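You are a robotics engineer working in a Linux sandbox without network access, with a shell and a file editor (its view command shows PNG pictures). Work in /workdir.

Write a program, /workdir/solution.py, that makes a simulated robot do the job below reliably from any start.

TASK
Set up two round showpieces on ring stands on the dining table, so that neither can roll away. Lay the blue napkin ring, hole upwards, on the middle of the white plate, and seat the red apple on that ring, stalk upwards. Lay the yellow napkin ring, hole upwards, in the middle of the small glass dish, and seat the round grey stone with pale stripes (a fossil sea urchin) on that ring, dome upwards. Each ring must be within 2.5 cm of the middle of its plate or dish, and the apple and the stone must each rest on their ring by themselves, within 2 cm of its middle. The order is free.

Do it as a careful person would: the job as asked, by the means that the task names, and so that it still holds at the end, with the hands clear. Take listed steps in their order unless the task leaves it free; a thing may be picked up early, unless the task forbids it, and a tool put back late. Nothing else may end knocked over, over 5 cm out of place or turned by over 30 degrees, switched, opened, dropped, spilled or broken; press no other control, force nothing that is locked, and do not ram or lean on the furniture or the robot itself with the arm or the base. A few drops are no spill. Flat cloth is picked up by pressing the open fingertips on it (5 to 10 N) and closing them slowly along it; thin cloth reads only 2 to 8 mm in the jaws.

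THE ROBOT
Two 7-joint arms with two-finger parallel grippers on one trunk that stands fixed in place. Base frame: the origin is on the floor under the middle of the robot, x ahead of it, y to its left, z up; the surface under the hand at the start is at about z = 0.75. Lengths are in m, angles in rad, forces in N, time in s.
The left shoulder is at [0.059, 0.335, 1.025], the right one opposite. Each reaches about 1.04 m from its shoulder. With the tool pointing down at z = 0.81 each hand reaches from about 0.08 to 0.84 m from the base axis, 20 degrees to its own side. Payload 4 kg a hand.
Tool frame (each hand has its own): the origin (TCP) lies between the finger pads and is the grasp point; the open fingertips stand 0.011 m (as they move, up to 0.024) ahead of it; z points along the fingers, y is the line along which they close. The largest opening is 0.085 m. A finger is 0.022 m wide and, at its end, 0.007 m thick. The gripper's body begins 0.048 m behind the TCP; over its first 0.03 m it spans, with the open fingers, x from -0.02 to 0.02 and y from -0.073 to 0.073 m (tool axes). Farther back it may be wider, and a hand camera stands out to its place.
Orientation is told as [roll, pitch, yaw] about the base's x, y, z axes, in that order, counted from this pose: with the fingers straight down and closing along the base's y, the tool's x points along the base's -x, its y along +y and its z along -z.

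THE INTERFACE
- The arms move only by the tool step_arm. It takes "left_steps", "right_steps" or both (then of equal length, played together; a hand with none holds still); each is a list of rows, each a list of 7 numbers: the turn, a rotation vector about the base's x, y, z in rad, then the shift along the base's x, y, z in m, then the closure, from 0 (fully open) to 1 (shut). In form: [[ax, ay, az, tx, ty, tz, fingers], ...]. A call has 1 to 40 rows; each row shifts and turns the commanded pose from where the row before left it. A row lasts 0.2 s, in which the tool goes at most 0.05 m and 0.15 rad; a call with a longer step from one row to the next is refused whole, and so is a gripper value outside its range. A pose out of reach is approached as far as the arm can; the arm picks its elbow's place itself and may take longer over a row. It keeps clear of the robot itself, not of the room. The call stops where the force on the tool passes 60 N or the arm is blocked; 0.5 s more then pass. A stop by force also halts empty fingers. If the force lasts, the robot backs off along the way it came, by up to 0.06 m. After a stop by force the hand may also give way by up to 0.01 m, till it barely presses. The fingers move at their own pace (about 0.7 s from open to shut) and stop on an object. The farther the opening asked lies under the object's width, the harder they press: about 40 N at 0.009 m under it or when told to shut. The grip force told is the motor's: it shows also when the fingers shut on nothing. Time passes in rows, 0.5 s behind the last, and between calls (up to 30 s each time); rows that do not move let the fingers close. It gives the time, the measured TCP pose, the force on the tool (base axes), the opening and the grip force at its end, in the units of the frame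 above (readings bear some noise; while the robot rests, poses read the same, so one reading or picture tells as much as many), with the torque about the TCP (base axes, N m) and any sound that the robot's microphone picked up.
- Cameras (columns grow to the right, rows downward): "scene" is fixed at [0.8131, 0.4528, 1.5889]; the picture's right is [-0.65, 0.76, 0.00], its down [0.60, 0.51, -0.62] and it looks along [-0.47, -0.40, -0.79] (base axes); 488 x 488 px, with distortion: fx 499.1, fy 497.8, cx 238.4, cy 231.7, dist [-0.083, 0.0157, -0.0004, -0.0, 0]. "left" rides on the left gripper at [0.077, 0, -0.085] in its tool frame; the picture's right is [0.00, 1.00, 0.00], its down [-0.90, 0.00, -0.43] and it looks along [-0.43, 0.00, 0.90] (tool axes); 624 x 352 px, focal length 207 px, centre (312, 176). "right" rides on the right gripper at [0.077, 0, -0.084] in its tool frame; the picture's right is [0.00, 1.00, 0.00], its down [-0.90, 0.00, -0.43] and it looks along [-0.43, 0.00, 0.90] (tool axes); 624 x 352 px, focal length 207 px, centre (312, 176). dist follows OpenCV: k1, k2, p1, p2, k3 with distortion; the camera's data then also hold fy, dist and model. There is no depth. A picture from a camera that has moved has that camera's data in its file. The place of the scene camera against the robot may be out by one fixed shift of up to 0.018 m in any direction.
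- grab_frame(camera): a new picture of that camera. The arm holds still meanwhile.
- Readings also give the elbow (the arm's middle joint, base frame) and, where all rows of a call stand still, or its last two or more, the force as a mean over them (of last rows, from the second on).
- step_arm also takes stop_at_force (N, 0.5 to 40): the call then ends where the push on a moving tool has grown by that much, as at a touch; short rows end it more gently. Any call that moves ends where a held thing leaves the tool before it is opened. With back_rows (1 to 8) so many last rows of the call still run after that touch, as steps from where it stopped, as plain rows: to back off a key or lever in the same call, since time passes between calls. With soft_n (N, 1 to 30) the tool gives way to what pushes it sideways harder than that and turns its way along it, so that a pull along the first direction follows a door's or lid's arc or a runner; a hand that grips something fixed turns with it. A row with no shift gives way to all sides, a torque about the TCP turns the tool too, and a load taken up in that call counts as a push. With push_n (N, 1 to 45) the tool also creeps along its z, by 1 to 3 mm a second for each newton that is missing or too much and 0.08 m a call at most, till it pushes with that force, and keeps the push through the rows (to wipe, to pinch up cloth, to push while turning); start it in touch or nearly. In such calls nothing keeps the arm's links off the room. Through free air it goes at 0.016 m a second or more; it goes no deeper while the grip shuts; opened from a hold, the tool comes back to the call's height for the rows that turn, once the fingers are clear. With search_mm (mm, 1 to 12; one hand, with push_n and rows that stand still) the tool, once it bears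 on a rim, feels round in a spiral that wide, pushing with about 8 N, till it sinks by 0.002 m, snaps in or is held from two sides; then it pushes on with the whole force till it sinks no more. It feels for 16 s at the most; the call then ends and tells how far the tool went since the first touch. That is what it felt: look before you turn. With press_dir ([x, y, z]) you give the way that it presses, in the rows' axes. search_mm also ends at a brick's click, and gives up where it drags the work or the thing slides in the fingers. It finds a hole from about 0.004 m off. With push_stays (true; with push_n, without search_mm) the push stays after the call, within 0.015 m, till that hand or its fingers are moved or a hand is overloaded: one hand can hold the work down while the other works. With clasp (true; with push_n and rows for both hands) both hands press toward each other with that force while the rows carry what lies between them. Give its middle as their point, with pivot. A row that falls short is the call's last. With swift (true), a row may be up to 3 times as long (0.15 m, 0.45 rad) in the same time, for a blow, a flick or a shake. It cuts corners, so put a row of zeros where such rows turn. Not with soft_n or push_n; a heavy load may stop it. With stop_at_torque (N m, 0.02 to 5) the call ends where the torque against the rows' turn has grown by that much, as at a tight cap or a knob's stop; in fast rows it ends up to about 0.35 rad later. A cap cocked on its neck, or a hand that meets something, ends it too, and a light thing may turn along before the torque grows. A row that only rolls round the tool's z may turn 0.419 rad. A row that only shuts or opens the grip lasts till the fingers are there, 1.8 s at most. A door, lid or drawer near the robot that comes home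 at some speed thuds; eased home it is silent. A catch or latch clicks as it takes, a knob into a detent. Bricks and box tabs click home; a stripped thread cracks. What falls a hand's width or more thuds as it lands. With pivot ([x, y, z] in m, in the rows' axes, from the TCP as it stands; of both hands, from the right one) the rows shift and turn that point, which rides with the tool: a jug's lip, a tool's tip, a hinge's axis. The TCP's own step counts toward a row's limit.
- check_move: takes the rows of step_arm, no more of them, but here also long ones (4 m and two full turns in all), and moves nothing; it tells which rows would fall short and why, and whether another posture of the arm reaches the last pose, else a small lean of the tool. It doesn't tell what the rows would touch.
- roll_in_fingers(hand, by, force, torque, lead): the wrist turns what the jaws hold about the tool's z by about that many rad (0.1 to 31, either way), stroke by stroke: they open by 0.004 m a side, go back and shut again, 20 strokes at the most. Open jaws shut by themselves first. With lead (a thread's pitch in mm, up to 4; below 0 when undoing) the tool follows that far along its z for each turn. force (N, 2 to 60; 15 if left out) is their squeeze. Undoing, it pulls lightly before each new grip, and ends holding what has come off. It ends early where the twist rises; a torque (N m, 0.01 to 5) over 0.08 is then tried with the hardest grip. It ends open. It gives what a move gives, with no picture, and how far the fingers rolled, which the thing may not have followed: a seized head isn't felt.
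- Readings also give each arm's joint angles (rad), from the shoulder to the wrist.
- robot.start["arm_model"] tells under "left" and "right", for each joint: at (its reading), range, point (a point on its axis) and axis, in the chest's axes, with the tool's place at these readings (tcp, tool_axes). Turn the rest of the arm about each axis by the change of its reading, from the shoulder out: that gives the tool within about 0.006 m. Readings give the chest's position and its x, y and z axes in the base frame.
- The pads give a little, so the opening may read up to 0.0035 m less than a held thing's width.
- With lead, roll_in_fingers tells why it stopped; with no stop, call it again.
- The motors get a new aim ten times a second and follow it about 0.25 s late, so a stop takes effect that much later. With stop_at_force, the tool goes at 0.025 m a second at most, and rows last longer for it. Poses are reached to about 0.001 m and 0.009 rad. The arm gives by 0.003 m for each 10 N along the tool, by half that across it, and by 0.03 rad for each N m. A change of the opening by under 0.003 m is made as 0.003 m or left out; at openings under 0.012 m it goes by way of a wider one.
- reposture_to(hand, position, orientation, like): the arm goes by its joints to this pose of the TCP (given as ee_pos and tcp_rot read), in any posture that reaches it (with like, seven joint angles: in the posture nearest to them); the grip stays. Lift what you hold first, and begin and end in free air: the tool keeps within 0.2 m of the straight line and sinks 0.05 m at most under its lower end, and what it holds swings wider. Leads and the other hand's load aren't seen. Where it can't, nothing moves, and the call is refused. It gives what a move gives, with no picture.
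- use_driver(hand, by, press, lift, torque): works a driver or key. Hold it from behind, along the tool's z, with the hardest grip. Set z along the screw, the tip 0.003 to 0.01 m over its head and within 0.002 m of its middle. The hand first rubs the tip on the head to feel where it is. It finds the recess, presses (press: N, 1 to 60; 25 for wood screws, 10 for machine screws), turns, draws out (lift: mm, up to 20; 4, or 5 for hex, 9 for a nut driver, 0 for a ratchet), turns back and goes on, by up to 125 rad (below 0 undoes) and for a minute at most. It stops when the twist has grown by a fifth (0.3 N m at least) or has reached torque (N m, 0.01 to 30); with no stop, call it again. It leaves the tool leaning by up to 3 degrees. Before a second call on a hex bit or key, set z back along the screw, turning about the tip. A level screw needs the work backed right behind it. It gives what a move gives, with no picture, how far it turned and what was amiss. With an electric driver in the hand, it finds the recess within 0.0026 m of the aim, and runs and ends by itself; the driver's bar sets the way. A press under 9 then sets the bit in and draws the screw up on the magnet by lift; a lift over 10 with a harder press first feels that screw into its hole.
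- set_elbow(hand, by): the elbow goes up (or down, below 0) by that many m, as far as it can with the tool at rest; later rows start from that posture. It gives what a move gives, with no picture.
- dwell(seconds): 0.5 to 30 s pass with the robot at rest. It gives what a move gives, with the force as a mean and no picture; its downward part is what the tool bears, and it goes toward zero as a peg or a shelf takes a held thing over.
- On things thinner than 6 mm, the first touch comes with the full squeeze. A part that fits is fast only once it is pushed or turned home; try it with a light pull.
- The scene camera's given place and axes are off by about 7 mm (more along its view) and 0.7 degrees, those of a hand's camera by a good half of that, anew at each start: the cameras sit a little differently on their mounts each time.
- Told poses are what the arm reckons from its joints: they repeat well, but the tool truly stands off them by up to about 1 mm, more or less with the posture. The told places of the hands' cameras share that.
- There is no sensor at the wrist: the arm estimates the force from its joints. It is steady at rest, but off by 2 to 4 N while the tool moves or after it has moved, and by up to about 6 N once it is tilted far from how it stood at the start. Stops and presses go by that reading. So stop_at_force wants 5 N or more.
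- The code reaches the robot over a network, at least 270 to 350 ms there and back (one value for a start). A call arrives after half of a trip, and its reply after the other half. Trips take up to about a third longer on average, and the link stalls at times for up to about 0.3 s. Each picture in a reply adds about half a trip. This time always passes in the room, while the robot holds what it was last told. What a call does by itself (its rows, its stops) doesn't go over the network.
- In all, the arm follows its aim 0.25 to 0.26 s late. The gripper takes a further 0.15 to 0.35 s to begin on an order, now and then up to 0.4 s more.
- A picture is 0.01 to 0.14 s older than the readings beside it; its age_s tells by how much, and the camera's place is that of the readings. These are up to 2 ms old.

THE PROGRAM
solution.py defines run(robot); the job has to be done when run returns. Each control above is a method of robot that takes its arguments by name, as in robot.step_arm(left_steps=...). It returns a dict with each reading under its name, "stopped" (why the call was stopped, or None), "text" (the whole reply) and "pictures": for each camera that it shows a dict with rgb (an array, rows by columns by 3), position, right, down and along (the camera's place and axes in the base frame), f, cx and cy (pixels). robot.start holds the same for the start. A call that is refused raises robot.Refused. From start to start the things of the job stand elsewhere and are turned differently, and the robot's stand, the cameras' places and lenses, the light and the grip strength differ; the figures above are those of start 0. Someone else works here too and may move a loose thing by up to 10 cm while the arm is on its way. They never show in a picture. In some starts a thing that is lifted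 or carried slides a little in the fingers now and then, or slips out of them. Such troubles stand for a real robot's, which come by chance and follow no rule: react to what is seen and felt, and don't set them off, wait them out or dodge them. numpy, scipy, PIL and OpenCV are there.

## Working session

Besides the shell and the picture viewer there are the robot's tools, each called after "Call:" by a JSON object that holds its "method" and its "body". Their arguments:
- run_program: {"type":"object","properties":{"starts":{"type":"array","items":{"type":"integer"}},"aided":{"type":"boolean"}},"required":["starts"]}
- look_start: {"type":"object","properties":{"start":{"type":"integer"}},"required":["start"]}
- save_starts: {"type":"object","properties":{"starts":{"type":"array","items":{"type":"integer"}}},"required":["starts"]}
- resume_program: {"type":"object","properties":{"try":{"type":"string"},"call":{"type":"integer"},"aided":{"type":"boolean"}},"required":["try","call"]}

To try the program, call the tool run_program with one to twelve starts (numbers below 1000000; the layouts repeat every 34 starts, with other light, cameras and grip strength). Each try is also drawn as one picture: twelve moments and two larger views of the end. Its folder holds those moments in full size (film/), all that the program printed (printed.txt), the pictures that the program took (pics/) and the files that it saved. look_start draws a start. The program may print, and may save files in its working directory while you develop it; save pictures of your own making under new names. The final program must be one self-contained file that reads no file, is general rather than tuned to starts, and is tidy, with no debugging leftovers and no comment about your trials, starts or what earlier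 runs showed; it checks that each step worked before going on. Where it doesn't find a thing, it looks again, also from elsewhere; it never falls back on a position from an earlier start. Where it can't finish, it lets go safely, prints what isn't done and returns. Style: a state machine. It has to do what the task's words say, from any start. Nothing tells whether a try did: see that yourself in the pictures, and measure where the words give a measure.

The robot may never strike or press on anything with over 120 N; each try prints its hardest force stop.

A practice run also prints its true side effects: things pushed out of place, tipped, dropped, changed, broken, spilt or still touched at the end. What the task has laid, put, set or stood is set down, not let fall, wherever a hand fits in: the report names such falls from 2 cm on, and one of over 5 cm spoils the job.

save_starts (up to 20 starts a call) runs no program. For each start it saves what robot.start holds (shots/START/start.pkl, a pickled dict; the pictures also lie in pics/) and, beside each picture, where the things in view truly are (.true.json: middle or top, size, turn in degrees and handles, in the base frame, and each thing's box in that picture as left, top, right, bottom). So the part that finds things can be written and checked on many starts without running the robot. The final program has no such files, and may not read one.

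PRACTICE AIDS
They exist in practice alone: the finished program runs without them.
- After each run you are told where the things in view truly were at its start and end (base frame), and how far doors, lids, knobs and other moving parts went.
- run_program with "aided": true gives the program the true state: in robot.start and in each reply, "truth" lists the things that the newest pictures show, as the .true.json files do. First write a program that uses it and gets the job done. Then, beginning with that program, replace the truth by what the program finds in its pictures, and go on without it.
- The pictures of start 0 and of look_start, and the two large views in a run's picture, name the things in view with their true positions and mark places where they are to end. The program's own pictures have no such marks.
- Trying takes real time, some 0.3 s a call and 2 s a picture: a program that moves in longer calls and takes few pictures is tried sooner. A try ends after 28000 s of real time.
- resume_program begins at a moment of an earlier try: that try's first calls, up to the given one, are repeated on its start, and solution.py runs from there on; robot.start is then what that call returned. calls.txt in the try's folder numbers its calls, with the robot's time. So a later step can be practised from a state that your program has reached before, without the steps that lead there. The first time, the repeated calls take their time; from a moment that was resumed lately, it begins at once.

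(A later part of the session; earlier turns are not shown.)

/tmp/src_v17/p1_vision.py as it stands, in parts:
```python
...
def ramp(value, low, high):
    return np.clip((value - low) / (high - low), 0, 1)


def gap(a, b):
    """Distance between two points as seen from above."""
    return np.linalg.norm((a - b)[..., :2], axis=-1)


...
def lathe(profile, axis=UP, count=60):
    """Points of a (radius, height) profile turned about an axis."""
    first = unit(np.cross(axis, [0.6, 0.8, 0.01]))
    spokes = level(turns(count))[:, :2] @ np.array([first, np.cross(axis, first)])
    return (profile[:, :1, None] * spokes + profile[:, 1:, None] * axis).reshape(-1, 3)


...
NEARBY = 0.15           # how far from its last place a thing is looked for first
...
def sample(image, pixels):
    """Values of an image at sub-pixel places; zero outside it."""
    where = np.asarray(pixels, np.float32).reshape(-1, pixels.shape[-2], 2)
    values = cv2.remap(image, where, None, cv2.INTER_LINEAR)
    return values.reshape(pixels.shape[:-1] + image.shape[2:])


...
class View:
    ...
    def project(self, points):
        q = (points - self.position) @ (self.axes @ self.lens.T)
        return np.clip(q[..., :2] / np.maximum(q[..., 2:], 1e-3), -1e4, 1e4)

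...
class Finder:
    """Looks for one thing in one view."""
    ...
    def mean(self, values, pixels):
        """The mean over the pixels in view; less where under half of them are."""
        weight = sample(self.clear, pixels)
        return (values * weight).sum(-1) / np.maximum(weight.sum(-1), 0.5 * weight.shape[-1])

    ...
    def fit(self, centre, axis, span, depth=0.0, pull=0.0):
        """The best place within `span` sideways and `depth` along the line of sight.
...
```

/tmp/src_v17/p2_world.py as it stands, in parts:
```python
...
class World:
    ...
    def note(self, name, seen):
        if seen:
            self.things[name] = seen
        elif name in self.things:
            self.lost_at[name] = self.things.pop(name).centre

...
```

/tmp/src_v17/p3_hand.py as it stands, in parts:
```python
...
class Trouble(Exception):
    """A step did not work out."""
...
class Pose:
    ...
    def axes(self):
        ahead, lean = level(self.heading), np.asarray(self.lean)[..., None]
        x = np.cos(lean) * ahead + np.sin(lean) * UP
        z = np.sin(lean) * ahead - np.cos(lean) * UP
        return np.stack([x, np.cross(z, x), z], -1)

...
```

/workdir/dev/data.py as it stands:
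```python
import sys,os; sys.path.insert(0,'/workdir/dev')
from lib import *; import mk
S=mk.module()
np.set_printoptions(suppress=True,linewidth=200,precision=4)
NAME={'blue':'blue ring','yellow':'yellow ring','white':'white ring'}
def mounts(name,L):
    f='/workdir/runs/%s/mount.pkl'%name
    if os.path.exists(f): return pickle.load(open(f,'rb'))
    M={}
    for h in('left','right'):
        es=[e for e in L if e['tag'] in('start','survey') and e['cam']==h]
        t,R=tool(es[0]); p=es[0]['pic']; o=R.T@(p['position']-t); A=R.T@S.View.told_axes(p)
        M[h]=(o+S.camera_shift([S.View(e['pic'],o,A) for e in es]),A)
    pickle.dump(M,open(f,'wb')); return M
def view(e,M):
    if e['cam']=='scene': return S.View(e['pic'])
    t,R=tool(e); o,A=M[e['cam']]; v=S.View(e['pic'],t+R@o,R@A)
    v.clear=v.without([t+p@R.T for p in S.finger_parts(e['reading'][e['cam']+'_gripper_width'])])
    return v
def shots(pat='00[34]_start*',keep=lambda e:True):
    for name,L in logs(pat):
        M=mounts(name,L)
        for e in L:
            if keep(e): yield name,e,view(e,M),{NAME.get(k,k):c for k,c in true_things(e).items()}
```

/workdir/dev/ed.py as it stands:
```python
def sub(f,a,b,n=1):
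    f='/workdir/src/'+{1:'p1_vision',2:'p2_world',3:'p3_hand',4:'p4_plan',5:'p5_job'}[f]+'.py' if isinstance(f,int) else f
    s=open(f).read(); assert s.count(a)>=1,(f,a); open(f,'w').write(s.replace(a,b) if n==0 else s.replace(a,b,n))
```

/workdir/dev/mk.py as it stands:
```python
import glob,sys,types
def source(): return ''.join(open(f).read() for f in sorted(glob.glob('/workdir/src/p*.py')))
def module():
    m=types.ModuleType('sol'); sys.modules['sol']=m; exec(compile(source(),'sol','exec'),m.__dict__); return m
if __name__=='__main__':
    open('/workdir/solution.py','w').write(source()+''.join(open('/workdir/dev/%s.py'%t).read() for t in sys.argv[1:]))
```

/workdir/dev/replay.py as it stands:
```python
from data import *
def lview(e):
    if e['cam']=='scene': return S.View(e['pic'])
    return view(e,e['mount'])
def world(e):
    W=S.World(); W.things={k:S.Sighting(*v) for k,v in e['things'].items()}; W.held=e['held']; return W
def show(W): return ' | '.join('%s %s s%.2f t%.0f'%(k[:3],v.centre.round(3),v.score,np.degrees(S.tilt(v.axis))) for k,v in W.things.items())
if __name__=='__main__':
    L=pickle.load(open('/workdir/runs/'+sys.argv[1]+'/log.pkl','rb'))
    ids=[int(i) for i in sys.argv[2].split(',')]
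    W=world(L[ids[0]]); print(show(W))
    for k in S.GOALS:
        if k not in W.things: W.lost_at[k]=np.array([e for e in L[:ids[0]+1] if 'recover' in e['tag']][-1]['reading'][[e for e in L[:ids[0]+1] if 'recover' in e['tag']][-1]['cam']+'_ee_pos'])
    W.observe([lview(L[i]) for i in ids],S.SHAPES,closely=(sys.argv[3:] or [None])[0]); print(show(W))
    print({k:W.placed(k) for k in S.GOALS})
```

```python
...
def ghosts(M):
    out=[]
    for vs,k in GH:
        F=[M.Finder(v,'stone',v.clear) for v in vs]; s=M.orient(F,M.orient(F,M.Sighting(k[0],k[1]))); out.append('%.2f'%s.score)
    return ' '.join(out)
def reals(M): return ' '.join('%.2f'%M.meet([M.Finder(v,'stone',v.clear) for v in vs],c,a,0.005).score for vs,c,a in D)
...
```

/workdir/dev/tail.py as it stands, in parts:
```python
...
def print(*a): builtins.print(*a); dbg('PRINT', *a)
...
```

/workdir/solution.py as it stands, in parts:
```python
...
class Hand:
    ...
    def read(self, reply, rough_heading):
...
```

Call:
{"method": "run_program", "body": {"starts": [77,78,79,81,82,114], "aided": true}}

```text
start 77: the program ran to its end; ended at 493 s after 311 calls; force stops 0; side effects: none; picture: runs/022_start77/film.png
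truly, at the start (base frame, m): napkin ring middle [0.45, -0.25, 0.763], turned 90.0 degrees; table plate top [0.455, 0.04, 0.755], turned 90.0 degrees; apple middle [0.64, 0.18, 0.787], turned 90.0 degrees; napkin ring middle [0.396, 0.346, 0.763], turned -76.0 degrees; table dish top [0.64, 0.18, 0.754], turned 90.0 degrees; fossil sea urchin middle [0.67, 0.03, 0.763], turned 90.0 degrees; chequered mug middle [0.556, -0.127, 0.8], turned -70.0 degrees; glass dish middle [0.64, 0.18, 0.766], turned 90.0 degrees; napkin ring middle [0.6, -0.3, 0.763], turned 90.0 degrees; dinner plate middle [0.455, 0.04, 0.761], turned 90.0 degrees
truly, at the end (base frame, m): napkin ring middle [0.454, 0.041, 0.768], turned -121.0 degrees; table plate top [0.455, 0.04, 0.755], turned 90.0 degrees; apple middle [0.453, 0.039, 0.814], turned 124.0 degrees; napkin ring middle [0.641, 0.181, 0.767], turned -70.0 degrees; table dish top [0.64, 0.182, 0.754], turned 90.0 degrees; fossil sea urchin middle [0.64, 0.183, 0.793], turned -169.0 degrees; napkin ring middle [0.6, -0.3, 0.763], turned 90.0 degrees; chequered mug middle [0.556, -0.127, 0.8], turned -70.0 degrees; glass dish middle [0.64, 0.182, 0.766], turned 90.0 degrees; dinner plate middle [0.455, 0.04, 0.761], turned 90.0 degrees
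CARRY: nothing is left between the fingers
CARRY: nothing is left between the fingers
SET_DOWN: nothing bears the apple
SET_DOWN: nothing bears the apple
CARRY: the blue ring is not ready for the apple
CARRY: nothing is left between the fingers
CARRY: nothing is left between the fingers
CARRY: nothing is left between the fingers
CARRY: nothing is left between the fingers
Done: the blue ring stands on the plate.
Done: the apple stands on the blue ring.
Done: the yellow ring stands on the dish.
Done: the stone stands on the yellow ring.

start 78: the program ran to its end; ended at 1032 s after 611 calls; force stops 0; side effects: none; picture: runs/022_start78/film.png
truly, at the start (base frame, m): napkin ring middle [0.45, -0.3, 0.763], turned 90.0 degrees; table plate top [0.455, -0.01, 0.755], turned 90.0 degrees; apple middle [0.64, 0.13, 0.787], turned 90.0 degrees; napkin ring middle [0.48, 0.314, 0.763], turned 3.0 degrees; table dish top [0.64, 0.13, 0.754], turned 90.0 degrees; fossil sea urchin middle [0.67, -0.02, 0.763], turned 90.0 degrees; glass dish middle [0.64, 0.13, 0.766], turned 90.0 degrees; chequered mug middle [0.556, -0.177, 0.8], turned -70.0 degrees; dinner plate middle [0.455, -0.01, 0.761], turned 90.0 degrees; napkin ring middle [0.6, -0.35, 0.763], turned 90.0 degrees
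truly, at the end (base frame, m): napkin ring middle [0.456, -0.01, 0.768], turned 16.0 degrees; table plate top [0.455, -0.01, 0.755], turned 90.0 degrees; apple middle [0.457, -0.011, 0.814], turned 103.0 degrees; napkin ring middle [0.658, 0.137, 0.767], turned -111.0 degrees; table dish top [0.656, 0.138, 0.754], turned 93.0 degrees; fossil sea urchin middle [0.654, 0.134, 0.793], turned -29.0 degrees; chequered mug middle [0.556, -0.177, 0.8], turned -70.0 degrees; napkin ring middle [0.6, -0.35, 0.763], turned 90.0 degrees; glass dish middle [0.656, 0.138, 0.766], turned 93.0 degrees; dinner plate middle [0.455, -0.01, 0.761], turned 90.0 degrees
CARRY: nothing is left between the fingers
CARRY: nothing is left between the fingers
CARRY: nothing is left between the fingers
CARRY: nothing is left between the fingers
CARRY: nothing is left between the fingers
CARRY: nothing is left between the fingers
CARRY: nothing is left between the fingers
CARRY: nothing is left between the fingers
CARRY: nothing is left between the fingers
Done: the blue ring stands on the plate.
Done: the apple stands on the blue ring.
Done: the yellow ring stands on the dish.
Done: the stone stands on the yellow ring.

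start 79: the program ran to its end; ended at 1440 s after 602 calls; force stops 0; side effects: none; picture: runs/022_start79/film.png
truly, at the start (base frame, m): napkin ring middle [0.45, -0.25, 0.763], turned 90.0 degrees; table plate top [0.455, 0.04, 0.755], turned 90.0 degrees; apple middle [0.64, 0.18, 0.787], turned 90.0 degrees; napkin ring middle [0.528, 0.353, 0.763], turned -14.0 degrees; table dish top [0.64, 0.18, 0.754], turned 90.0 degrees; fossil sea urchin middle [0.67, 0.03, 0.763], turned 90.0 degrees; chequered mug middle [0.556, -0.127, 0.8], turned -70.0 degrees; dinner plate middle [0.455, 0.04, 0.761], turned 90.0 degrees; glass dish middle [0.64, 0.18, 0.766], turned 90.0 degrees; napkin ring middle [0.6, -0.3, 0.763], turned 90.0 degrees
truly, at the end (base frame, m): napkin ring middle [0.457, 0.039, 0.768], turned 69.0 degrees; table plate top [0.455, 0.04, 0.755], turned 90.0 degrees; apple middle [0.458, 0.04, 0.814], turned 3.0 degrees; napkin ring middle [0.643, 0.179, 0.767], turned -38.0 degrees; table dish top [0.64, 0.181, 0.754], turned 89.0 degrees; fossil sea urchin middle [0.555, 0.307, 0.763], turned -160.0 degrees; napkin ring middle [0.6, -0.3, 0.763], turned 90.0 degrees; chequered mug middle [0.556, -0.127, 0.8], turned -70.0 degrees; glass dish middle [0.64, 0.181, 0.766], turned 89.0 degrees; dinner plate middle [0.455, 0.04, 0.761], turned 90.0 degrees
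CARRY: nothing is left between the fingers
CARRY: nothing is left between the fingers
CARRY: nothing is left between the fingers
CARRY: nothing is left between the fingers
CARRY: nothing is left between the fingers
Done: the blue ring stands on the plate.
Done: the apple stands on the blue ring.
Done: the yellow ring stands on the dish.
Not done: the stone does not stand as it should on the yellow ring.

start 81: the program ran to its end; ended at 558 s after 314 calls; force stops 0; side effects: none; picture: runs/022_start81/film.png
truly, at the start (base frame, m): napkin ring middle [0.5, -0.3, 0.763], turned 90.0 degrees; table plate top [0.505, -0.01, 0.755], turned 90.0 degrees; apple middle [0.69, 0.13, 0.787], turned 90.0 degrees; napkin ring middle [0.538, 0.323, 0.763], turned 117.0 degrees; table dish top [0.69, 0.13, 0.754], turned 90.0 degrees; fossil sea urchin middle [0.72, -0.02, 0.763], turned 90.0 degrees; chequered mug middle [0.606, -0.177, 0.8], turned -70.0 degrees; glass dish middle [0.69, 0.13, 0.766], turned 90.0 degrees; dinner plate middle [0.505, -0.01, 0.761], turned 90.0 degrees; napkin ring middle [0.65, -0.35, 0.763], turned 90.0 degrees
truly, at the end (base frame, m): napkin ring middle [0.507, -0.012, 0.768], turned 89.0 degrees; table plate top [0.505, -0.01, 0.755], turned 90.0 degrees; apple middle [0.507, -0.011, 0.814], turned 102.0 degrees; napkin ring middle [0.69, 0.143, 0.767], turned 88.0 degrees; table dish top [0.689, 0.136, 0.754], turned 85.0 degrees; fossil sea urchin middle [0.691, 0.133, 0.793], turned 108.0 degrees; chequered mug middle [0.606, -0.177, 0.8], turned -70.0 degrees; napkin ring middle [0.65, -0.35, 0.763], turned 90.0 degrees; glass dish middle [0.689, 0.136, 0.766], turned 85.0 degrees; dinner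 plate middle [0.505, -0.01, 0.761], turned 90.0 degrees
CARRY: nothing is left between the fingers
CARRY: nothing is left between the fingers
CARRY: nothing is left between the fingers
CARRY: nothing is left between the fingers
CARRY: nothing is left between the fingers
CARRY: nothing is left between the fingers
GRASP: the stone does not show between the fingers
Done: the blue ring stands on the plate.
Done: the apple stands on the blue ring.
Done: the yellow ring stands on the dish.
Done: the stone stands on the yellow ring.

start 82: the program ran to its end; ended at 646 s after 361 calls; force stops 0; side effects: none; picture: runs/022_start82/film.png
truly, at the start (base frame, m): napkin ring middle [0.45, -0.3, 0.763], turned 90.0 degrees; table plate top [0.455, -0.01, 0.755], turned 90.0 degrees; apple middle [0.64, 0.13, 0.787], turned 90.0 degrees; napkin ring middle [0.39, 0.287, 0.763], turned 49.0 degrees; table dish top [0.64, 0.13, 0.754], turned 90.0 degrees; fossil sea urchin middle [0.67, -0.02, 0.763], turned 90.0 degrees; chequered mug middle [0.556, -0.177, 0.8], turned -70.0 degrees; dinner plate middle [0.455, -0.01, 0.761], turned 90.0 degrees; glass dish middle [0.64, 0.13, 0.766], turned 90.0 degrees; napkin ring middle [0.6, -0.35, 0.763], turned 90.0 degrees
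truly, at the end (base frame, m): napkin ring middle [0.486, 0.184, 0.763], turned -137.0 degrees; table plate top [0.455, -0.01, 0.755], turned 90.0 degrees; apple middle [0.457, -0.014, 0.788], turned 86.0 degrees; napkin ring middle [0.39, 0.287, 0.763], turned 49.0 degrees; table dish top [0.64, 0.13, 0.754], turned 90.0 degrees; fossil sea urchin middle [0.67, -0.02, 0.763], turned 90.0 degrees; chequered mug middle [0.556, -0.177, 0.8], turned -70.0 degrees; napkin ring middle [0.6, -0.35, 0.763], turned 90.0 degrees; glass dish middle [0.64, 0.13, 0.766], turned 90.0 degrees; dinner plate middle [0.455, -0.01, 0.761], turned 90.0 degrees
CARRY: nothing is left between the fingers
CARRY: nothing is left between the fingers
SET_DOWN: nothing bears the apple
SET_DOWN: nothing bears the apple
SET_DOWN: nothing bears the apple
SET_DOWN: nothing bears the apple
SET_DOWN: nothing bears the apple
SET_DOWN: nothing bears the apple
SET_DOWN: nothing bears the apple
SET_DOWN: nothing bears the apple
SET_DOWN: nothing bears the apple
SET_DOWN: nothing bears the apple
SET_DOWN: nothing bears the apple
SET_DOWN: nothing bears the apple
SET_DOWN: nothing bears the apple
SET_DOWN: nothing bears the apple
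SET_DOWN: nothing bears the apple
SET_DOWN: nothing bears the apple
SET_DOWN: nothing bears the apple
SET_DOWN: nothing bears the apple
Done: the blue ring stands on the plate.
Not done: the apple does not stand as it should on the blue ring.
Not done: the yellow ring does not stand as it should on the dish.
Not done: the stone does not stand as it should on the yellow ring.

start 114: the program ran to its end; ended at 256 s after 170 calls; force stops 0; side effects: none; picture: runs/022_start114/film.png
truly, at the start (base frame, m): napkin ring middle [0.6, -0.35, 0.763], turned 90.0 degrees; table plate top [0.605, -0.06, 0.755], turned 90.0 degrees; apple middle [0.79, 0.08, 0.787], turned 90.0 degrees; napkin ring middle [0.613, 0.306, 0.763], turned 83.0 degrees; table dish top [0.79, 0.08, 0.754], turned 90.0 degrees; fossil sea urchin middle [0.82, -0.07, 0.763], turned 90.0 degrees; dinner plate middle [0.605, -0.06, 0.761], turned 90.0 degrees; chequered mug middle [0.706, -0.227, 0.8], turned -70.0 degrees
truly, at the end (base frame, m): napkin ring middle [0.605, -0.06, 0.768], turned 50.0 degrees; table plate top [0.605, -0.06, 0.755], turned 90.0 degrees; apple middle [0.605, -0.06, 0.814], turned 73.0 degrees; napkin ring middle [0.791, 0.08, 0.767], turned 93.0 degrees; table dish top [0.79, 0.08, 0.754], turned 90.0 degrees; fossil sea urchin middle [0.791, 0.081, 0.793], turned 75.0 degrees; chequered mug middle [0.706, -0.227, 0.8], turned -70.0 degrees; dinner plate middle [0.605, -0.06, 0.761], turned 90.0 degrees; napkin ring middle [0.75, -0.4, 0.763], turned 90.0 degrees; glass dish middle [0.79, 0.08, 0.766], turned 90.0 degrees
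CARRY: nothing is left between the fingers
CARRY: nothing is left between the fingers
CARRY: nothing is left between the fingers
Done: the blue ring stands on the plate.
Done: the apple stands on the blue ring.
Done: the yellow ring stands on the dish.
Done: the stone stands on the yellow ring.
```

```bash
cd /workdir; n=$(grep -n "FORCED DROP apple" runs/022_start82/out.txt | head -1 | cut -d: -f1); sed -n "$n,+75p" runs/022_start82/out.txt | sed -E 's/ +/ /g' | grep -vE "^ [0-9.]+ [lr] n.*w [0-9.]+ [0-9.]+ $" | cut -c1-220
```

```text
PRINT FORCED DROP apple [0.502 0.026 0.835]
PRINT CARRY: nothing is left between the fingers
RECOVER
 #21 obs 0.6s apple:[0.487 0.015 0.803] s0.77 t0 e[ 5 -1 7]/62
CHOOSE
 plan apple -> blue ring left pick [-13. 10.] place [-41. 10.]
APPROACH
 #22 obs 0.6s apple:[0.486 0.016 0.801] s0.80 t90 e[4 0 5]/62
CHOOSE
INSPECT
PRINT #27 inspected n5 0.2s apple:[0.483 0.016 0.798] s0.85 t65 e[1 0 2]/62 [-0.79 -0.44 0.43]
CHOOSE
 plan apple -> [ 0.5 -0.3 0.75] right pick [28. 55.] place [ 5. -10.]
APPROACH
 #28 obs 0.5s apple:[0.483 0.019 0.798] s0.85 t65 e[1 3 2]/62 | yellow:[0.391 0.293 0.763] s0.82 t0 e[1 6 0]/0
 #29 obs 0.0s apple:[0.483 0.019 0.798] s0.84 t65 e[1 3 2]/62
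GRASP
 #30 in hand [ 0.8 -0.7 7.6] apple:[0.483 0.019 0.798] s0.00 t65 e[1 2 2]/62
CARRY
 #31 in hand [ 0.8 -0.7 7.6] apple:[ 0.501 -0.3 0.894] s0.00 t1 e[2 1 1]/6
 #31 obs 0.5s blue:[ 0.444 -0.025 0.768] s0.52 t0 e[ 4 -3 0]/0
SET_DOWN
 144.2 r n26 [ 0.5016 -0.3012 0.7925] err [ 1. -0.6 17.9] F [0.2, 0.0, 1.4] w 0.0734 19.8 stopped in row 12 (right hand): the force on the tool changed by as much as was asked; the commanded pose now 
 #32 in hand [ 0.8 -0.7 7.6] apple:[ 0.501 -0.301 0.785] s0.00 t1 e[2 0 0]/6
 #32 obs 0.5s 
RELEASE
 #33 obs 0.6s apple:[ 0.5 -0.3 0.782] s0.80 t0 e[ 2 -1 -1]/0 | blue:[ 0.444 -0.026 0.768] s0.54 t0 e[ 4 -4 0]/0
CHOOSE
 plan blue ring -> plate right pick [39. 10.] place [39. 10.]
APPROACH
 #34 obs 0.5s blue:[ 0.441 -0.021 0.768] s0.81 t0 e[1 1 0]/0
 #35 obs 0.0s blue:[ 0.44 -0.021 0.768] s0.80 t0 e[0 1 0]/0
 #36 obs 0.0s blue:[ 0.44 -0.021 0.768] s0.76 t0 e[0 1 0]/0
GRASP
 #37 in hand [-0.7 -0.8 17.1] blue:[ 0.44 -0.021 0.767] s0.76 t0 e[ 0 1 -1]/0
CARRY
 #38 in hand [-0.4 -0.4 17.1] blue:[ 0.456 -0.009 0.783] s0.74 t1 e[ 0 1 -1]/1
 #38 obs 0.5s plate:[ 0.456 -0.01 0.761] s0.84 t0 e[1 0 0]/0
SET_DOWN
 170.1 r n26 [ 0.4541 -0.0122 0.784 ] err [ 0.1 -0.6 14.8] F [0.5, -0.4, 1.2] w 0.0425 16.8 stopped in row 15 (right hand): the force on the tool changed by as much as was asked; the commanded pose now 
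 #39 in hand [-0.4 -0.4 17.1] blue:[ 0.456 -0.01 0.767] s0.77 t1 e[ 0 1 -1]/0
 #39 obs 0.5s 
RELEASE
 #40 obs 0.9s blue:[ 0.457 -0.01 0.768] s0.81 t0 e[1 1 0]/0
CHOOSE
```

```bash
cd /workdir; grep -nE "PRINT|plan|^SEARCH|^REVIEW|GONE" runs/022_start79/out.txt | sed -E 's/ +/ /g' | cut -c1-170 | tail -n +14 | head -70
```

```text
140: plan apple -> blue ring left pick [16. 10.] place [-37. 10.]
151:PRINT #46 inspected n4 0.5s apple:[0.468 0.075 0.793] s0.74 t90 e[1 1 2]/85 [ 0.2 -0.98 0. ]
153: plan apple -> [0.46 0.26 0.75] left pick [-80. -30.] place [-58. 55.]
167: #50 obs 7.4s stone:GONE
179: plan blue ring -> plate left pick [-38. 10.] place [-36. 10.]
207:PRINT reposture left [-0.73, 0.476, -1.222, 1.854, -2.299, -0.841, 2.285] [0.01, 0.22, -0.148, 1.871, 0.164, 0.627, -0.258] None
208: plan apple -> blue ring left pick [13. 10.] place [-36. 10.]
235: plan yellow ring -> dish left pick [2. 0.] place [-15. 0.]
262: plan stone -> yellow ring left pick [-26. 15.] place [-15. 15.]
275:PRINT FORCED DROP stone [0.652 0.125 0.822]
277:PRINT CARRY: nothing is left between the fingers
290:PRINT #82 inspected n4 9.4s stone:[0.674 0.079 0.77 ] s0.50 t125 e[2 1 5]/138 [ 0.65 -0.49 -0.57]
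292: plan stone -> [0.74 0.06 0.75] left pick [-46. -5.] place [-10. 55.]
326:PRINT #92 inspected n4 9.6s stone:[0.773 0.063 0.765] s0.49 t139 e[2 1 0]/138 [-0.14 -0.65 -0.75]
342: plan stone -> [ 0.66 -0.02 0.75] right pick [77. 55.] place [124. -30.]
357:PRINT #98 inspected n4 10.0s stone:[0.772 0.064 0.765] s0.50 t141 e[1 2 0]/138 [-0.21 -0.6 -0.77]
376: plan stone -> [ 0.66 -0.02 0.75] right pick [65. 55.] place [124. -30.]
389:PRINT CARRY: nothing is left between the fingers
396:SEARCH
408:PRINT #109 inspected n4 9.7s stone:[0.718 0.026 0.767] s0.51 t138 e[1 0 2]/138 [ 0.15 0.65 -0.74]
410: plan stone -> [0.54 0.3 0.75] left pick [-97. 55.] place [ 20. -35.]
434: #115 obs 9.4s stone:GONE
436:SEARCH
448:PRINT #123 inspected n5 10.5s stone:[0.556 0.308 0.764] s0.38 t0 e[1 1 1]/0 [0. 0. 1.]
450: plan stone -> yellow ring left pick [-3. 15.] place [-15. 15.]
455: #125 obs 7.6s stone:GONE
457:SEARCH
460:PRINT reposture left [0.942, 0.311, 1.038, 1.897, -0.436, 0.679, 0.297] [-0.019, 0.223, -0.19, 1.868, 0.188, 0.63, -0.283] None
471:PRINT #133 inspected n5 10.5s stone:[0.556 0.307 0.764] s0.38 t0 e[1 0 1]/0 [0. 0. 1.]
474:PRINT reposture left [1.059, 0.382, 1.253, 1.909, -0.628, 0.738, 0.487] [-0.01, 0.223, -0.175, 1.868, 0.175, 0.628, -0.274] None
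475: plan stone -> yellow ring left pick [-3. 15.] place [-15. 15.]
480: #135 obs 7.5s stone:GONE
482:SEARCH
495:PRINT #143 inspected n5 11.1s stone:[0.556 0.308 0.764] s0.38 t0 e[1 1 1]/0 [0. 0. 1.]
498:PRINT reposture left [-0.578, 0.347, -0.934, 1.855, -2.532, -0.724, 2.487] [0.03, 0.218, -0.129, 1.874, 0.157, 0.621, -0.26] None
499: plan stone -> yellow ring left pick [-3. 15.] place [-15. 15.]
504: #145 obs 8.1s stone:GONE
506:SEARCH
519:PRINT reposture left [-0.785, 0.6, -1.405, 1.85, 1.007, 0.972, -0.984] [-0.026, 0.223, -0.19, 1.869, 0.173, 0.627, -0.265] None
521:PRINT #153 inspected n5 10.8s stone:[0.556 0.308 0.763] s0.38 t0 e[1 1 0]/0 [0. 0. 1.]
523: plan stone -> yellow ring left pick [-3. 15.] place [-15. 15.]
528: #155 obs 7.5s stone:GONE
530:SEARCH
543:PRINT reposture left [-0.775, 0.583, -1.372, 1.834, 0.963, 0.956, -0.941] [-0.016, 0.223, -0.187, 1.869, 0.187, 0.627, -0.288] None
545:PRINT #163 inspected n5 10.8s stone:[0.556 0.307 0.764] s0.37 t0 e[1 0 1]/0 [0. 0. 1.]
547: plan stone -> yellow ring left pick [-3. 15.] place [-15. 15.]
552: #165 obs 7.8s stone:GONE
554:SEARCH
567:PRINT reposture left [-0.778, 0.593, -1.391, 1.84, 0.984, 0.969, -0.962] [-0.017, 0.223, -0.187, 1.869, 0.182, 0.628, -0.276] None
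569:PRINT #173 inspected n5 10.7s stone:[0.556 0.308 0.764] s0.38 t0 e[1 1 1]/0 [0. 0. 1.]
571: plan stone -> yellow ring left pick [-3. 15.] place [-15. 15.]
576: #175 obs 6.9s stone:GONE
578:SEARCH
591:PRINT #183 inspected n5 10.4s stone:[0.556 0.308 0.764] s0.38 t0 e[1 1 1]/0 [0. 0. 1.]
593: plan stone -> yellow ring left pick [-3. 15.] place [-15. 15.]
598: #185 obs 7.5s stone:GONE
600:SEARCH
603:PRINT reposture left [0.949, 0.311, 1.051, 1.901, -0.449, 0.679, 0.314] [-0.005, 0.222, -0.173, 1.869, 0.18, 0.628, -0.279] None
614:PRINT #193 inspected n5 10.4s stone:[0.556 0.307 0.765] s0.38 t0 e[1 0 2]/0 [0. 0. 1.]
616: plan stone -> yellow ring left pick [-3. 15.] place [-15. 15.]
621: #195 obs 7.1s stone:GONE
623:SEARCH
626:PRINT reposture left [0.719, 0.248, 0.721, 1.894, -0.227, 0.632, 0.103] [-0.012, 0.225, -0.176, 1.866, 0.169, 0.634, -0.271] None
630:REVIEW
633:PRINT Done: the blue ring stands on the plate.
634:PRINT Done: the apple stands on the blue ring.
635:PRINT Done: the yellow ring stands on the dish.
636:PRINT Not done: the stone does not stand as it should on the yellow ring.
```

```bash
cd /workdir; python3 - <<'E'
import sys; sys.path.insert(0,'dev')
from replay import *
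L=pickle.load(open('runs/022_start79/log.pkl','rb'))
ims=[]; c=np.array([0.555,0.307,0.7635])
for i in (115,119,120,121,122,123,124,125):
    e=L[i]; v=lview(e); u=v.project(c); half=0.05*v.lens[0,0]/((c-v.position)@v.axes[:,2]); k=100/half
    M=np.array([[k,0,100-k*u[0]],[0,k,100-k*u[1]]]); w=lambda a:cv2.warpAffine(a,M,(200,200),flags=cv2.INTER_CUBIC)
    cl=(255*np.dstack([v.colours['blue'],v.colours['yellow'],v.colours['red']])).astype(np.uint8)
    ims.append(np.vstack([w(e['pic']['rgb'][...,::-1]),w(cl)])); print(i,round(S.Finder(v,'stone',v.clear).fit(c,S.UP,0.003).score,2),S.sample(v.smooth,v.project(c+S.lathe(S.STONE_STRIPED))).mean(0).round())
cv2.imwrite('dev/m1.png',np.hstack(ims))
E
```

```text
115 0.36 [139. 130. 120.]
119 0.39 [144. 137. 127.]
120 0.46 [153. 144. 133.]
121 0.25 [151. 144. 134.]
122 0.3 [166. 160. 149.]
123 0.53 [150. 141. 129.]
124 0.41 [134. 126. 117.]
125 0.34 [127. 120. 111.]
```

View /workdir/dev/m1.png

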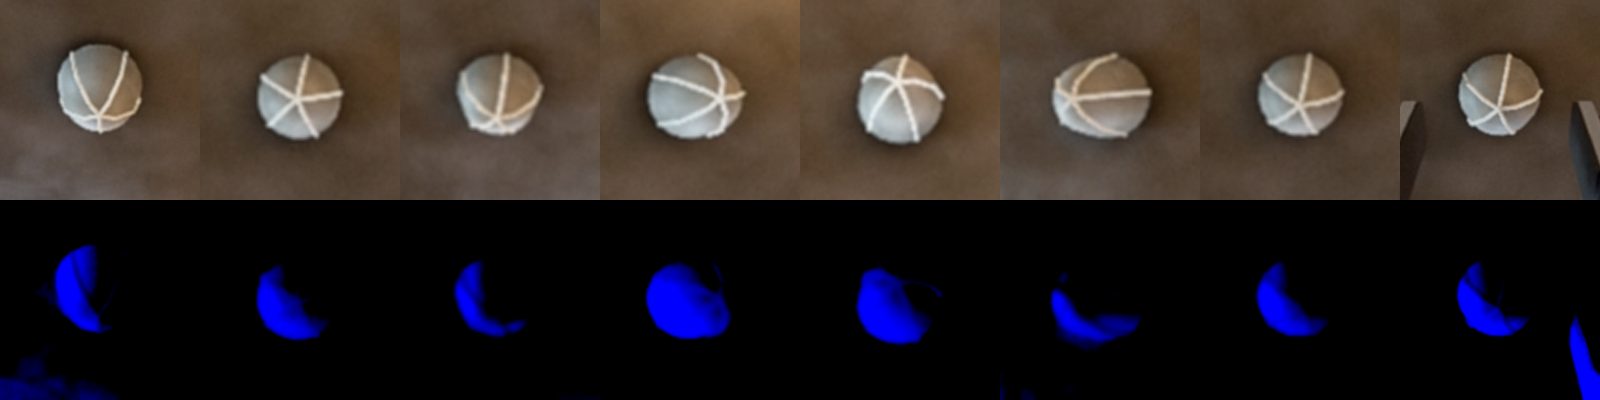

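```bash
cd /workdir; python3 - <<'E'
import sys; sys.path.insert(0,'dev')
from ed import sub
sub(1,'''        self.vivid = np.max([self.colours[colour] for colour in ("red", "yellow", "blue")], 0)
''','''        self.vivid = np.max([self.colours["red"], self.colours["yellow"], ramp((b - r) / mean, 0.1, 0.3)], 0)
''')
E
cd dev; python3 - <<'E'
from t_ghost import *
print(ghosts(S),'|',reals(S))
L=pickle.load(open('/workdir/runs/022_start79/log.pkl','rb')); c=np.array([0.555,0.307,0.7635])
print([round(float(S.Finder(v,'stone',v.clear).fit(c,S.UP,0.003).score),2) for v in map(lview,[L[i] for i in (115,119,120,121,122,123,124,125)])])
E
cd ..; n=$(grep -n "FORCED DROP apple" runs/022_start82/out.txt | sed -n 2p | cut -d: -f1); sed -n "$n,+62p" runs/022_start82/out.txt | sed -E 's/ +/ /g' | grep -vE "^ [0-9.]+ [lr] n.*w [0-9.]+ [0-9.]+ $" | cut -c1-220
```

```text
0.29 0.30 0.31 | 0.54 0.49 0.43 0.64 0.77 0.59 0.57 0.70 0.56 0.55 0.54 0.54 0.54 0.45 0.47 0.53 0.72 0.45 0.45 0.47
[0.63, 0.76, 0.69, 0.74, 0.76, 0.7, 0.75, 0.71]
PRINT FORCED DROP apple [ 0.46 -0.05 0.897]
PRINT CARRY: nothing is left between the fingers
RECOVER
 #45 obs 0.7s apple:[ 0.469 -0.04 0.781] s0.83 t0 e[ 1 -3 -7]/0
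CHOOSE
 plan apple -> blue ring right pick [96. 10.] place [39. 10.]
APPROACH
 #46 obs 0.3s apple:[ 0.47 -0.038 0.786] s0.83 t0 e[ 2 -1 -2]/0
 #47 obs 0.0s apple:[ 0.469 -0.036 0.788] s0.80 t0 e[1 1 0]/0
 #48 obs 0.0s apple:[ 0.469 -0.036 0.788] s0.78 t0 e[1 1 0]/0
GRASP
 #49 in hand [0. 0.3 7.4] apple:[ 0.469 -0.036 0.788] s0.76 t0 e[1 1 0]/0
CARRY
 #50 in hand [0.4 0.6 7.5] apple:[ 0.458 -0.01 0.829] s0.76 t0 e[2 0 1]/0
 #50 obs 0.6s 
SET_DOWN
PRINT SET_DOWN: nothing bears the apple
RECOVER
CARRY
 #51 in hand [0.4 0.6 7.5] apple:[ 0.469 -0.036 0.828] s0.00 t0 e[1 2 0]/0
 #51 obs 0.6s stone:[ 0.673 -0.02 0.764] s0.64 t0 e[3 0 0]/0
SET_DOWN
PRINT SET_DOWN: nothing bears the apple
RECOVER
 237.9 r n20 [ 0.4684 -0.0374 0.7955] err [-0.3 0.2 30.5] F [1.6, -0.5, 1.3] w 0.0731 19.5 stopped in row 6 (right hand): the force on the tool changed by as much as was asked; the commanded pose now l
RELEASE
 #52 obs 0.2s apple:[ 0.469 -0.036 0.79 ] s0.83 t0 e[1 1 2]/0
CHOOSE
 plan apple -> blue ring right pick [72. 15.] place [39. 15.]
APPROACH
 #53 obs 0.2s apple:[ 0.469 -0.037 0.786] s0.83 t0 e[ 1 0 -2]/0 | stone:[ 0.672 -0.02 0.764] s0.73 t0 e[2 0 0]/0
 #54 obs 0.0s apple:[ 0.47 -0.04 0.783] s0.81 t0 e[ 2 -3 -5]/0
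 #55 obs 0.0s apple:[ 0.469 -0.037 0.788] s0.80 t0 e[1 0 0]/0
GRASP
 #56 in hand [ 4.2 -0.4 3.9] apple:[ 0.471 -0.036 0.788] s0.78 t0 e[1 1 0]/0
CARRY
 #57 in hand [ 3.9 -0. 3.8] apple:[ 0.457 -0.01 0.83 ] s0.81 t0 e[1 1 1]/1
 #57 obs 0.5s 
SET_DOWN
```

```bash
cd /workdir; python3 - <<'E'
import sys; sys.path.insert(0,'dev')
from ed import sub
sub(2,'''            moved = elsewhere and elsewhere.score > 0.7 and 0.035 < gap(elsewhere.centre, known.centre) < NEARBY
''','''            moved = elsewhere and elsewhere.score > 0.7 and gap(elsewhere.centre, known.centre) > 0.035
''')
sub(5,'''                raise Trouble(f"nothing bears''','''                self.world.note(self.errand.base, None)
                raise Trouble(f"nothing bears''')
E
n=$(grep -n "FORCED DROP stone" runs/022_start81/out.txt | tail -1 | cut -d: -f1); sed -n "$n,\$p" runs/022_start81/out.txt | sed -E 's/ +/ /g' | grep -vE "^ [0-9.]+ [lr] n.*w [0-9.]+ [0-9.]+ $" | cut -c1-220 | tail -60
```

```text
PRINT FORCED DROP stone [0.688 0.059 0.821]
PRINT CARRY: nothing is left between the fingers
RECOVER
 #94 obs 8.3s stone:[0.706 0.067 0.764] s0.58 t0 e[ 0 -1 0]/0 | yellow:[0.694 0.133 0.767] s0.85 t0 e[0 1 0]/0
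CHOOSE
 plan stone -> yellow ring left pick [13. 35.] place [-18. 35.]
APPROACH
 #95 obs 1.9s stone:[0.707 0.068 0.764] s0.51 t0 e[1 0 0]/0 | yellow:[0.695 0.133 0.767] s0.73 t0 e[1 1 0]/0
 #96 obs 0.5s stone:[0.706 0.067 0.764] s0.50 t0 e[ 0 -1 0]/0
 #97 obs 8.7s stone:[0.706 0.067 0.764] s0.44 t0 e[ 0 -1 0]/0
GRASP
PRINT GRASP: the stone does not show between the fingers
RECOVER
 #99 obs 8.6s dish:[0.692 0.124 0.766] s0.85 t0 e[0 0 0]/0 | stone:[0.716 0.055 0.769] s0.53 t103 e[ 3 -6 6]/0 | yellow:[0.691 0.132 0.767] s0.71 t0 e[0 0 0]/0
CHOOSE
INSPECT
 check: left hand would fall short: row 3, 4 (row 3: joint 4 at its end (1 is at the shoulder); short by 0.006 m and 0.017 rad; 
PRINT #103 inspected n4 9.4s stone:[0.713 0.06 0.765] s0.47 t0 e[ 0 -1 2]/0 [0. 0. 1.]
CHOOSE
 plan stone -> yellow ring left pick [-71. 45.] place [-30. 45.]
APPROACH
 #104 obs 8.7s stone:[0.712 0.061 0.764] s0.48 t0 e[-1 0 0]/0 | yellow:[0.691 0.133 0.767] s0.86 t0 e[0 1 0]/0
 #105 obs 9.0s stone:[0.712 0.061 0.764] s0.44 t0 e[-1 0 0]/0
 #106 obs 8.9s stone:[0.713 0.059 0.764] s0.46 t0 e[-1 -1 0]/0
GRASP
 #107 in hand [-5.9 1. 13.6] stone:[0.712 0.059 0.764] s0.61 t0 e[-1 0 -1]/0
CARRY
 #108 in hand [-6.1 0.6 13.4] stone:[0.69 0.134 0.809] s0.61 t0 e[-1 0 0]/1
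 #108 obs 0.1s dish:[0.689 0.137 0.766] s0.87 t0 e[0 1 0]/0
SET_DOWN
 543.5 l n26 [0.6871 0.1359 0.8073] err [ 0.8 -0. 15.9] F [1.1, -2.3, 1.8] w 0.0417 39.0 stopped in row 16 (left hand): the force on the tool changed by as much as was asked; the commanded pose now l
 #109 in hand [-6.1 0.6 13.4] stone:[0.691 0.133 0.793] s0.60 t0 e[-1 0 -1]/0
 #109 obs 0.1s 
RELEASE
 #110 obs 1.7s stone:[0.69 0.132 0.794] s0.70 t0 e[-1 -1 0]/0
CHOOSE
REVIEW
 #113 obs 1.9s mug:[ 0.602 -0.157 0.8 ] s0.60 t0 | white:[ 0.651 -0.351 0.763] s0.80 t0 e[ 1 -1 0]/0
CHOOSE
PRINT Done: the blue ring stands on the plate.
PRINT Done: the apple stands on the blue ring.
PRINT Done: the yellow ring stands on the dish.
PRINT Done: the stone stands on the yellow ring.
```

```bash
cd /workdir; python3 dev/mk.py tail hookdrop; python3 -c "import ast;ast.parse(open('solution.py').read())"; cp -r src /tmp/src_v18
```

```text
(no output)
```

Call:
{"method": "run_program", "body": {"starts": [79,82,83,84,85,86], "aided": true}}

```text
start 79: the program ran to its end; ended at 779 s after 421 calls; force stops 0; side effects: none; picture: runs/023_start79/film.png
truly, at the start (base frame, m): napkin ring middle [0.45, -0.25, 0.763], turned 90.0 degrees; table plate top [0.455, 0.04, 0.755], turned 90.0 degrees; apple middle [0.64, 0.18, 0.787], turned 90.0 degrees; napkin ring middle [0.528, 0.353, 0.763], turned -14.0 degrees; table dish top [0.64, 0.18, 0.754], turned 90.0 degrees; fossil sea urchin middle [0.67, 0.03, 0.763], turned 90.0 degrees; chequered mug middle [0.556, -0.127, 0.8], turned -70.0 degrees; dinner plate middle [0.455, 0.04, 0.761], turned 90.0 degrees; glass dish middle [0.64, 0.18, 0.766], turned 90.0 degrees; napkin ring middle [0.6, -0.3, 0.763], turned 90.0 degrees
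truly, at the end (base frame, m): napkin ring middle [0.455, 0.04, 0.768], turned 49.0 degrees; table plate top [0.455, 0.04, 0.755], turned 90.0 degrees; apple middle [0.455, 0.04, 0.814], turned 2.0 degrees; napkin ring middle [0.634, 0.187, 0.767], turned -147.0 degrees; table dish top [0.633, 0.187, 0.754], turned 94.0 degrees; fossil sea urchin middle [0.635, 0.187, 0.793], turned 22.0 degrees; napkin ring middle [0.6, -0.3, 0.763], turned 90.0 degrees; chequered mug middle [0.556, -0.127, 0.8], turned -70.0 degrees; glass dish middle [0.633, 0.187, 0.766], turned 94.0 degrees; dinner plate middle [0.455, 0.04, 0.761], turned 90.0 degrees
CARRY: nothing is left between the fingers
CARRY: nothing is left between the fingers
CARRY: nothing is left between the fingers
CARRY: nothing is left between the fingers
CARRY: nothing is left between the fingers
CARRY: nothing is left between the fingers
CARRY: nothing is left between the fingers
Done: the blue ring stands on the plate.
Done: the apple stands on the blue ring.
Done: the yellow ring stands on the dish.
Done: the stone stands on the yellow ring.

start 82: the program ran to its end; ended at 607 s after 365 calls; force stops 0; side effects: none; picture: runs/023_start82/film.png
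truly, at the start (base frame, m): napkin ring middle [0.45, -0.3, 0.763], turned 90.0 degrees; table plate top [0.455, -0.01, 0.755], turned 90.0 degrees; apple middle [0.64, 0.13, 0.787], turned 90.0 degrees; napkin ring middle [0.39, 0.287, 0.763], turned 49.0 degrees; table dish top [0.64, 0.13, 0.754], turned 90.0 degrees; fossil sea urchin middle [0.67, -0.02, 0.763], turned 90.0 degrees; chequered mug middle [0.556, -0.177, 0.8], turned -70.0 degrees; dinner plate middle [0.455, -0.01, 0.761], turned 90.0 degrees; glass dish middle [0.64, 0.13, 0.766], turned 90.0 degrees; napkin ring middle [0.6, -0.35, 0.763], turned 90.0 degrees
truly, at the end (base frame, m): napkin ring middle [0.456, -0.01, 0.768], turned 18.0 degrees; table plate top [0.455, -0.01, 0.755], turned 90.0 degrees; apple middle [0.456, -0.01, 0.814], turned -163.0 degrees; napkin ring middle [0.642, 0.13, 0.767], turned 58.0 degrees; table dish top [0.64, 0.13, 0.754], turned 90.0 degrees; fossil sea urchin middle [0.642, 0.128, 0.793], turned 11.0 degrees; chequered mug middle [0.556, -0.177, 0.8], turned -70.0 degrees; napkin ring middle [0.6, -0.35, 0.763], turned 90.0 degrees; glass dish middle [0.64, 0.13, 0.766], turned 90.0 degrees; dinner plate middle [0.455, -0.01, 0.761], turned 90.0 degrees
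CARRY: nothing is left between the fingers
CARRY: nothing is left between the fingers
CARRY: nothing is left between the fingers
CARRY: nothing is left between the fingers
CARRY: nothing is left between the fingers
Done: the blue ring stands on the plate.
Done: the apple stands on the blue ring.
Done: the yellow ring stands on the dish.
Done: the stone stands on the yellow ring.

start 83: the program ran to its end; ended at 1340 s after 735 calls; force stops 0; side effects: none; picture: runs/023_start83/film.png
truly, at the start (base frame, m): napkin ring middle [0.45, -0.3, 0.763], turned 90.0 degrees; table plate top [0.455, -0.01, 0.755], turned 90.0 degrees; apple middle [0.64, 0.13, 0.787], turned 90.0 degrees; napkin ring middle [0.502, 0.26, 0.763], turned -41.0 degrees; table dish top [0.64, 0.13, 0.754], turned 90.0 degrees; fossil sea urchin middle [0.67, -0.02, 0.763], turned 90.0 degrees; chequered mug middle [0.556, -0.177, 0.8], turned -70.0 degrees; dinner plate middle [0.455, -0.01, 0.761], turned 90.0 degrees; glass dish middle [0.64, 0.13, 0.766], turned 90.0 degrees; napkin ring middle [0.6, -0.35, 0.763], turned 90.0 degrees
truly, at the end (base frame, m): napkin ring middle [0.452, -0.009, 0.768], turned 138.0 degrees; table plate top [0.452, -0.009, 0.755], turned 93.0 degrees; apple middle [0.416, -0.221, 0.783], turned 64.0 degrees; napkin ring middle [0.642, 0.131, 0.767], turned -121.0 degrees; table dish top [0.64, 0.13, 0.754], turned 90.0 degrees; fossil sea urchin middle [0.642, 0.132, 0.793], turned 101.0 degrees; chequered mug middle [0.556, -0.177, 0.8], turned -70.0 degrees; napkin ring middle [0.6, -0.35, 0.763], turned 90.0 degrees; glass dish middle [0.64, 0.13, 0.766], turned 90.0 degrees; dinner plate middle [0.452, -0.009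, 0.761], turned 93.0 degrees
CARRY: nothing is left between the fingers
CARRY: nothing is left between the fingers
CARRY: nothing is left between the fingers
Done: the blue ring stands on the plate.
Not done: the apple does not stand as it should on the blue ring.
Done: the yellow ring stands on the dish.
Done: the stone stands on the yellow ring.

start 84: the program ran to its end; ended at 448 s after 279 calls; force stops 0; side effects: napkin ring was dropped, not set down; napkin ring was let fall 10 cm into its place; picture: runs/023_start84/film.png
truly, at the start (base frame, m): napkin ring middle [0.45, -0.3, 0.763], turned 90.0 degrees; table plate top [0.455, -0.01, 0.755], turned 90.0 degrees; apple middle [0.64, 0.13, 0.787], turned 90.0 degrees; napkin ring middle [0.41, 0.321, 0.763], turned -140.0 degrees; table dish top [0.64, 0.13, 0.754], turned 90.0 degrees; fossil sea urchin middle [0.67, -0.02, 0.763], turned 90.0 degrees; glass dish middle [0.64, 0.13, 0.766], turned 90.0 degrees; chequered mug middle [0.556, -0.177, 0.8], turned -70.0 degrees; dinner plate middle [0.455, -0.01, 0.761], turned 90.0 degrees; napkin ring middle [0.6, -0.35, 0.763], turned 90.0 degrees
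truly, at the end (base frame, m): napkin ring middle [0.455, -0.01, 0.768], turned 134.0 degrees; table plate top [0.454, -0.01, 0.755], turned 89.0 degrees; apple middle [0.454, -0.009, 0.814], turned -57.0 degrees; napkin ring middle [0.645, 0.144, 0.767], turned -161.0 degrees; table dish top [0.647, 0.137, 0.754], turned 91.0 degrees; fossil sea urchin middle [0.642, 0.145, 0.793], turned -120.0 degrees; chequered mug middle [0.556, -0.177, 0.8], turned -70.0 degrees; napkin ring middle [0.6, -0.35, 0.763], turned 90.0 degrees; glass dish middle [0.647, 0.137, 0.766], turned 91.0 degrees; dinner plate middle [0.454, -0.01, 0.761], turned 89.0 degrees
CARRY: nothing is left between the fingers
CARRY: nothing is left between the fingers
CARRY: nothing is left between the fingers
CARRY: nothing is left between the fingers
Done: the blue ring stands on the plate.
Done: the apple stands on the blue ring.
Done: the yellow ring stands on the dish.
Done: the stone stands on the yellow ring.

start 85: the program ran to its end; ended at 517 s after 320 calls; force stops 0; side effects: none; picture: runs/023_start85/film.png
truly, at the start (base frame, m): napkin ring middle [0.45, -0.3, 0.763], turned 90.0 degrees; table plate top [0.455, -0.01, 0.755], turned 90.0 degrees; apple middle [0.64, 0.13, 0.787], turned 90.0 degrees; napkin ring middle [0.471, 0.349, 0.763], turned -5.0 degrees; table dish top [0.64, 0.13, 0.754], turned 90.0 degrees; fossil sea urchin middle [0.67, -0.02, 0.763], turned 90.0 degrees; chequered mug middle [0.556, -0.177, 0.8], turned -70.0 degrees; glass dish middle [0.64, 0.13, 0.766], turned 90.0 degrees; dinner plate middle [0.455, -0.01, 0.761], turned 90.0 degrees; napkin ring middle [0.6, -0.35, 0.763], turned 90.0 degrees
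truly, at the end (base frame, m): napkin ring middle [0.456, -0.012, 0.768], turned 173.0 degrees; table plate top [0.455, -0.01, 0.755], turned 90.0 degrees; apple middle [0.455, -0.013, 0.814], turned -95.0 degrees; napkin ring middle [0.654, 0.134, 0.767], turned 4.0 degrees; table dish top [0.647, 0.137, 0.754], turned 87.0 degrees; fossil sea urchin middle [0.654, 0.134, 0.793], turned -39.0 degrees; chequered mug middle [0.556, -0.177, 0.8], turned -70.0 degrees; napkin ring middle [0.6, -0.35, 0.763], turned 90.0 degrees; glass dish middle [0.647, 0.137, 0.766], turned 87.0 degrees; dinner plate middle [0.455, -0.01, 0.761], turned 90.0 degrees
CARRY: nothing is left between the fingers
CARRY: nothing is left between the fingers
CARRY: nothing is left between the fingers
CARRY: nothing is left between the fingers
CARRY: nothing is left between the fingers
CARRY: nothing is left between the fingers
Done: the blue ring stands on the plate.
Done: the apple stands on the blue ring.
Done: the yellow ring stands on the dish.
Done: the stone stands on the yellow ring.

start 86: the program ran to its end; ended at 905 s after 448 calls; force stops 0; side effects: none; picture: runs/023_start86/film.png
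truly, at the start (base frame, m): napkin ring middle [0.45, -0.3, 0.763], turned 90.0 degrees; table plate top [0.455, -0.01, 0.755], turned 90.0 degrees; apple middle [0.64, 0.13, 0.787], turned 90.0 degrees; napkin ring middle [0.399, 0.248, 0.763], turned 123.0 degrees; table dish top [0.64, 0.13, 0.754], turned 90.0 degrees; fossil sea urchin middle [0.67, -0.02, 0.763], turned 90.0 degrees; chequered mug middle [0.556, -0.177, 0.8], turned -70.0 degrees; napkin ring middle [0.6, -0.35, 0.763], turned 90.0 degrees; dinner plate middle [0.455, -0.01, 0.761], turned 90.0 degrees; glass dish middle [0.64, 0.13, 0.766], turned 90.0 degrees
truly, at the end (base frame, m): napkin ring middle [0.456, -0.01, 0.768], turned 162.0 degrees; table plate top [0.455, -0.01, 0.755], turned 90.0 degrees; apple middle [0.457, -0.009, 0.814], turned 37.0 degrees; napkin ring middle [0.641, 0.129, 0.767], turned -177.0 degrees; table dish top [0.64, 0.13, 0.754], turned 90.0 degrees; fossil sea urchin middle [0.642, 0.129, 0.793], turned -115.0 degrees; chequered mug middle [0.556, -0.177, 0.8], turned -70.0 degrees; napkin ring middle [0.6, -0.35, 0.763], turned 90.0 degrees; glass dish middle [0.64, 0.13, 0.766], turned 90.0 degrees; dinner plate middle [0.455, -0.01, 0.761], turned 90.0 degrees
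CARRY: nothing is left between the fingers
CARRY: nothing is left between the fingers
CARRY: nothing is left between the fingers
CARRY: nothing is left between the fingers
CARRY: nothing is left between the fingers
CARRY: nothing is left between the fingers
Done: the blue ring stands on the plate.
Done: the apple stands on the blue ring.
Done: the yellow ring stands on the dish.
Done: the stone stands on the yellow ring.
```

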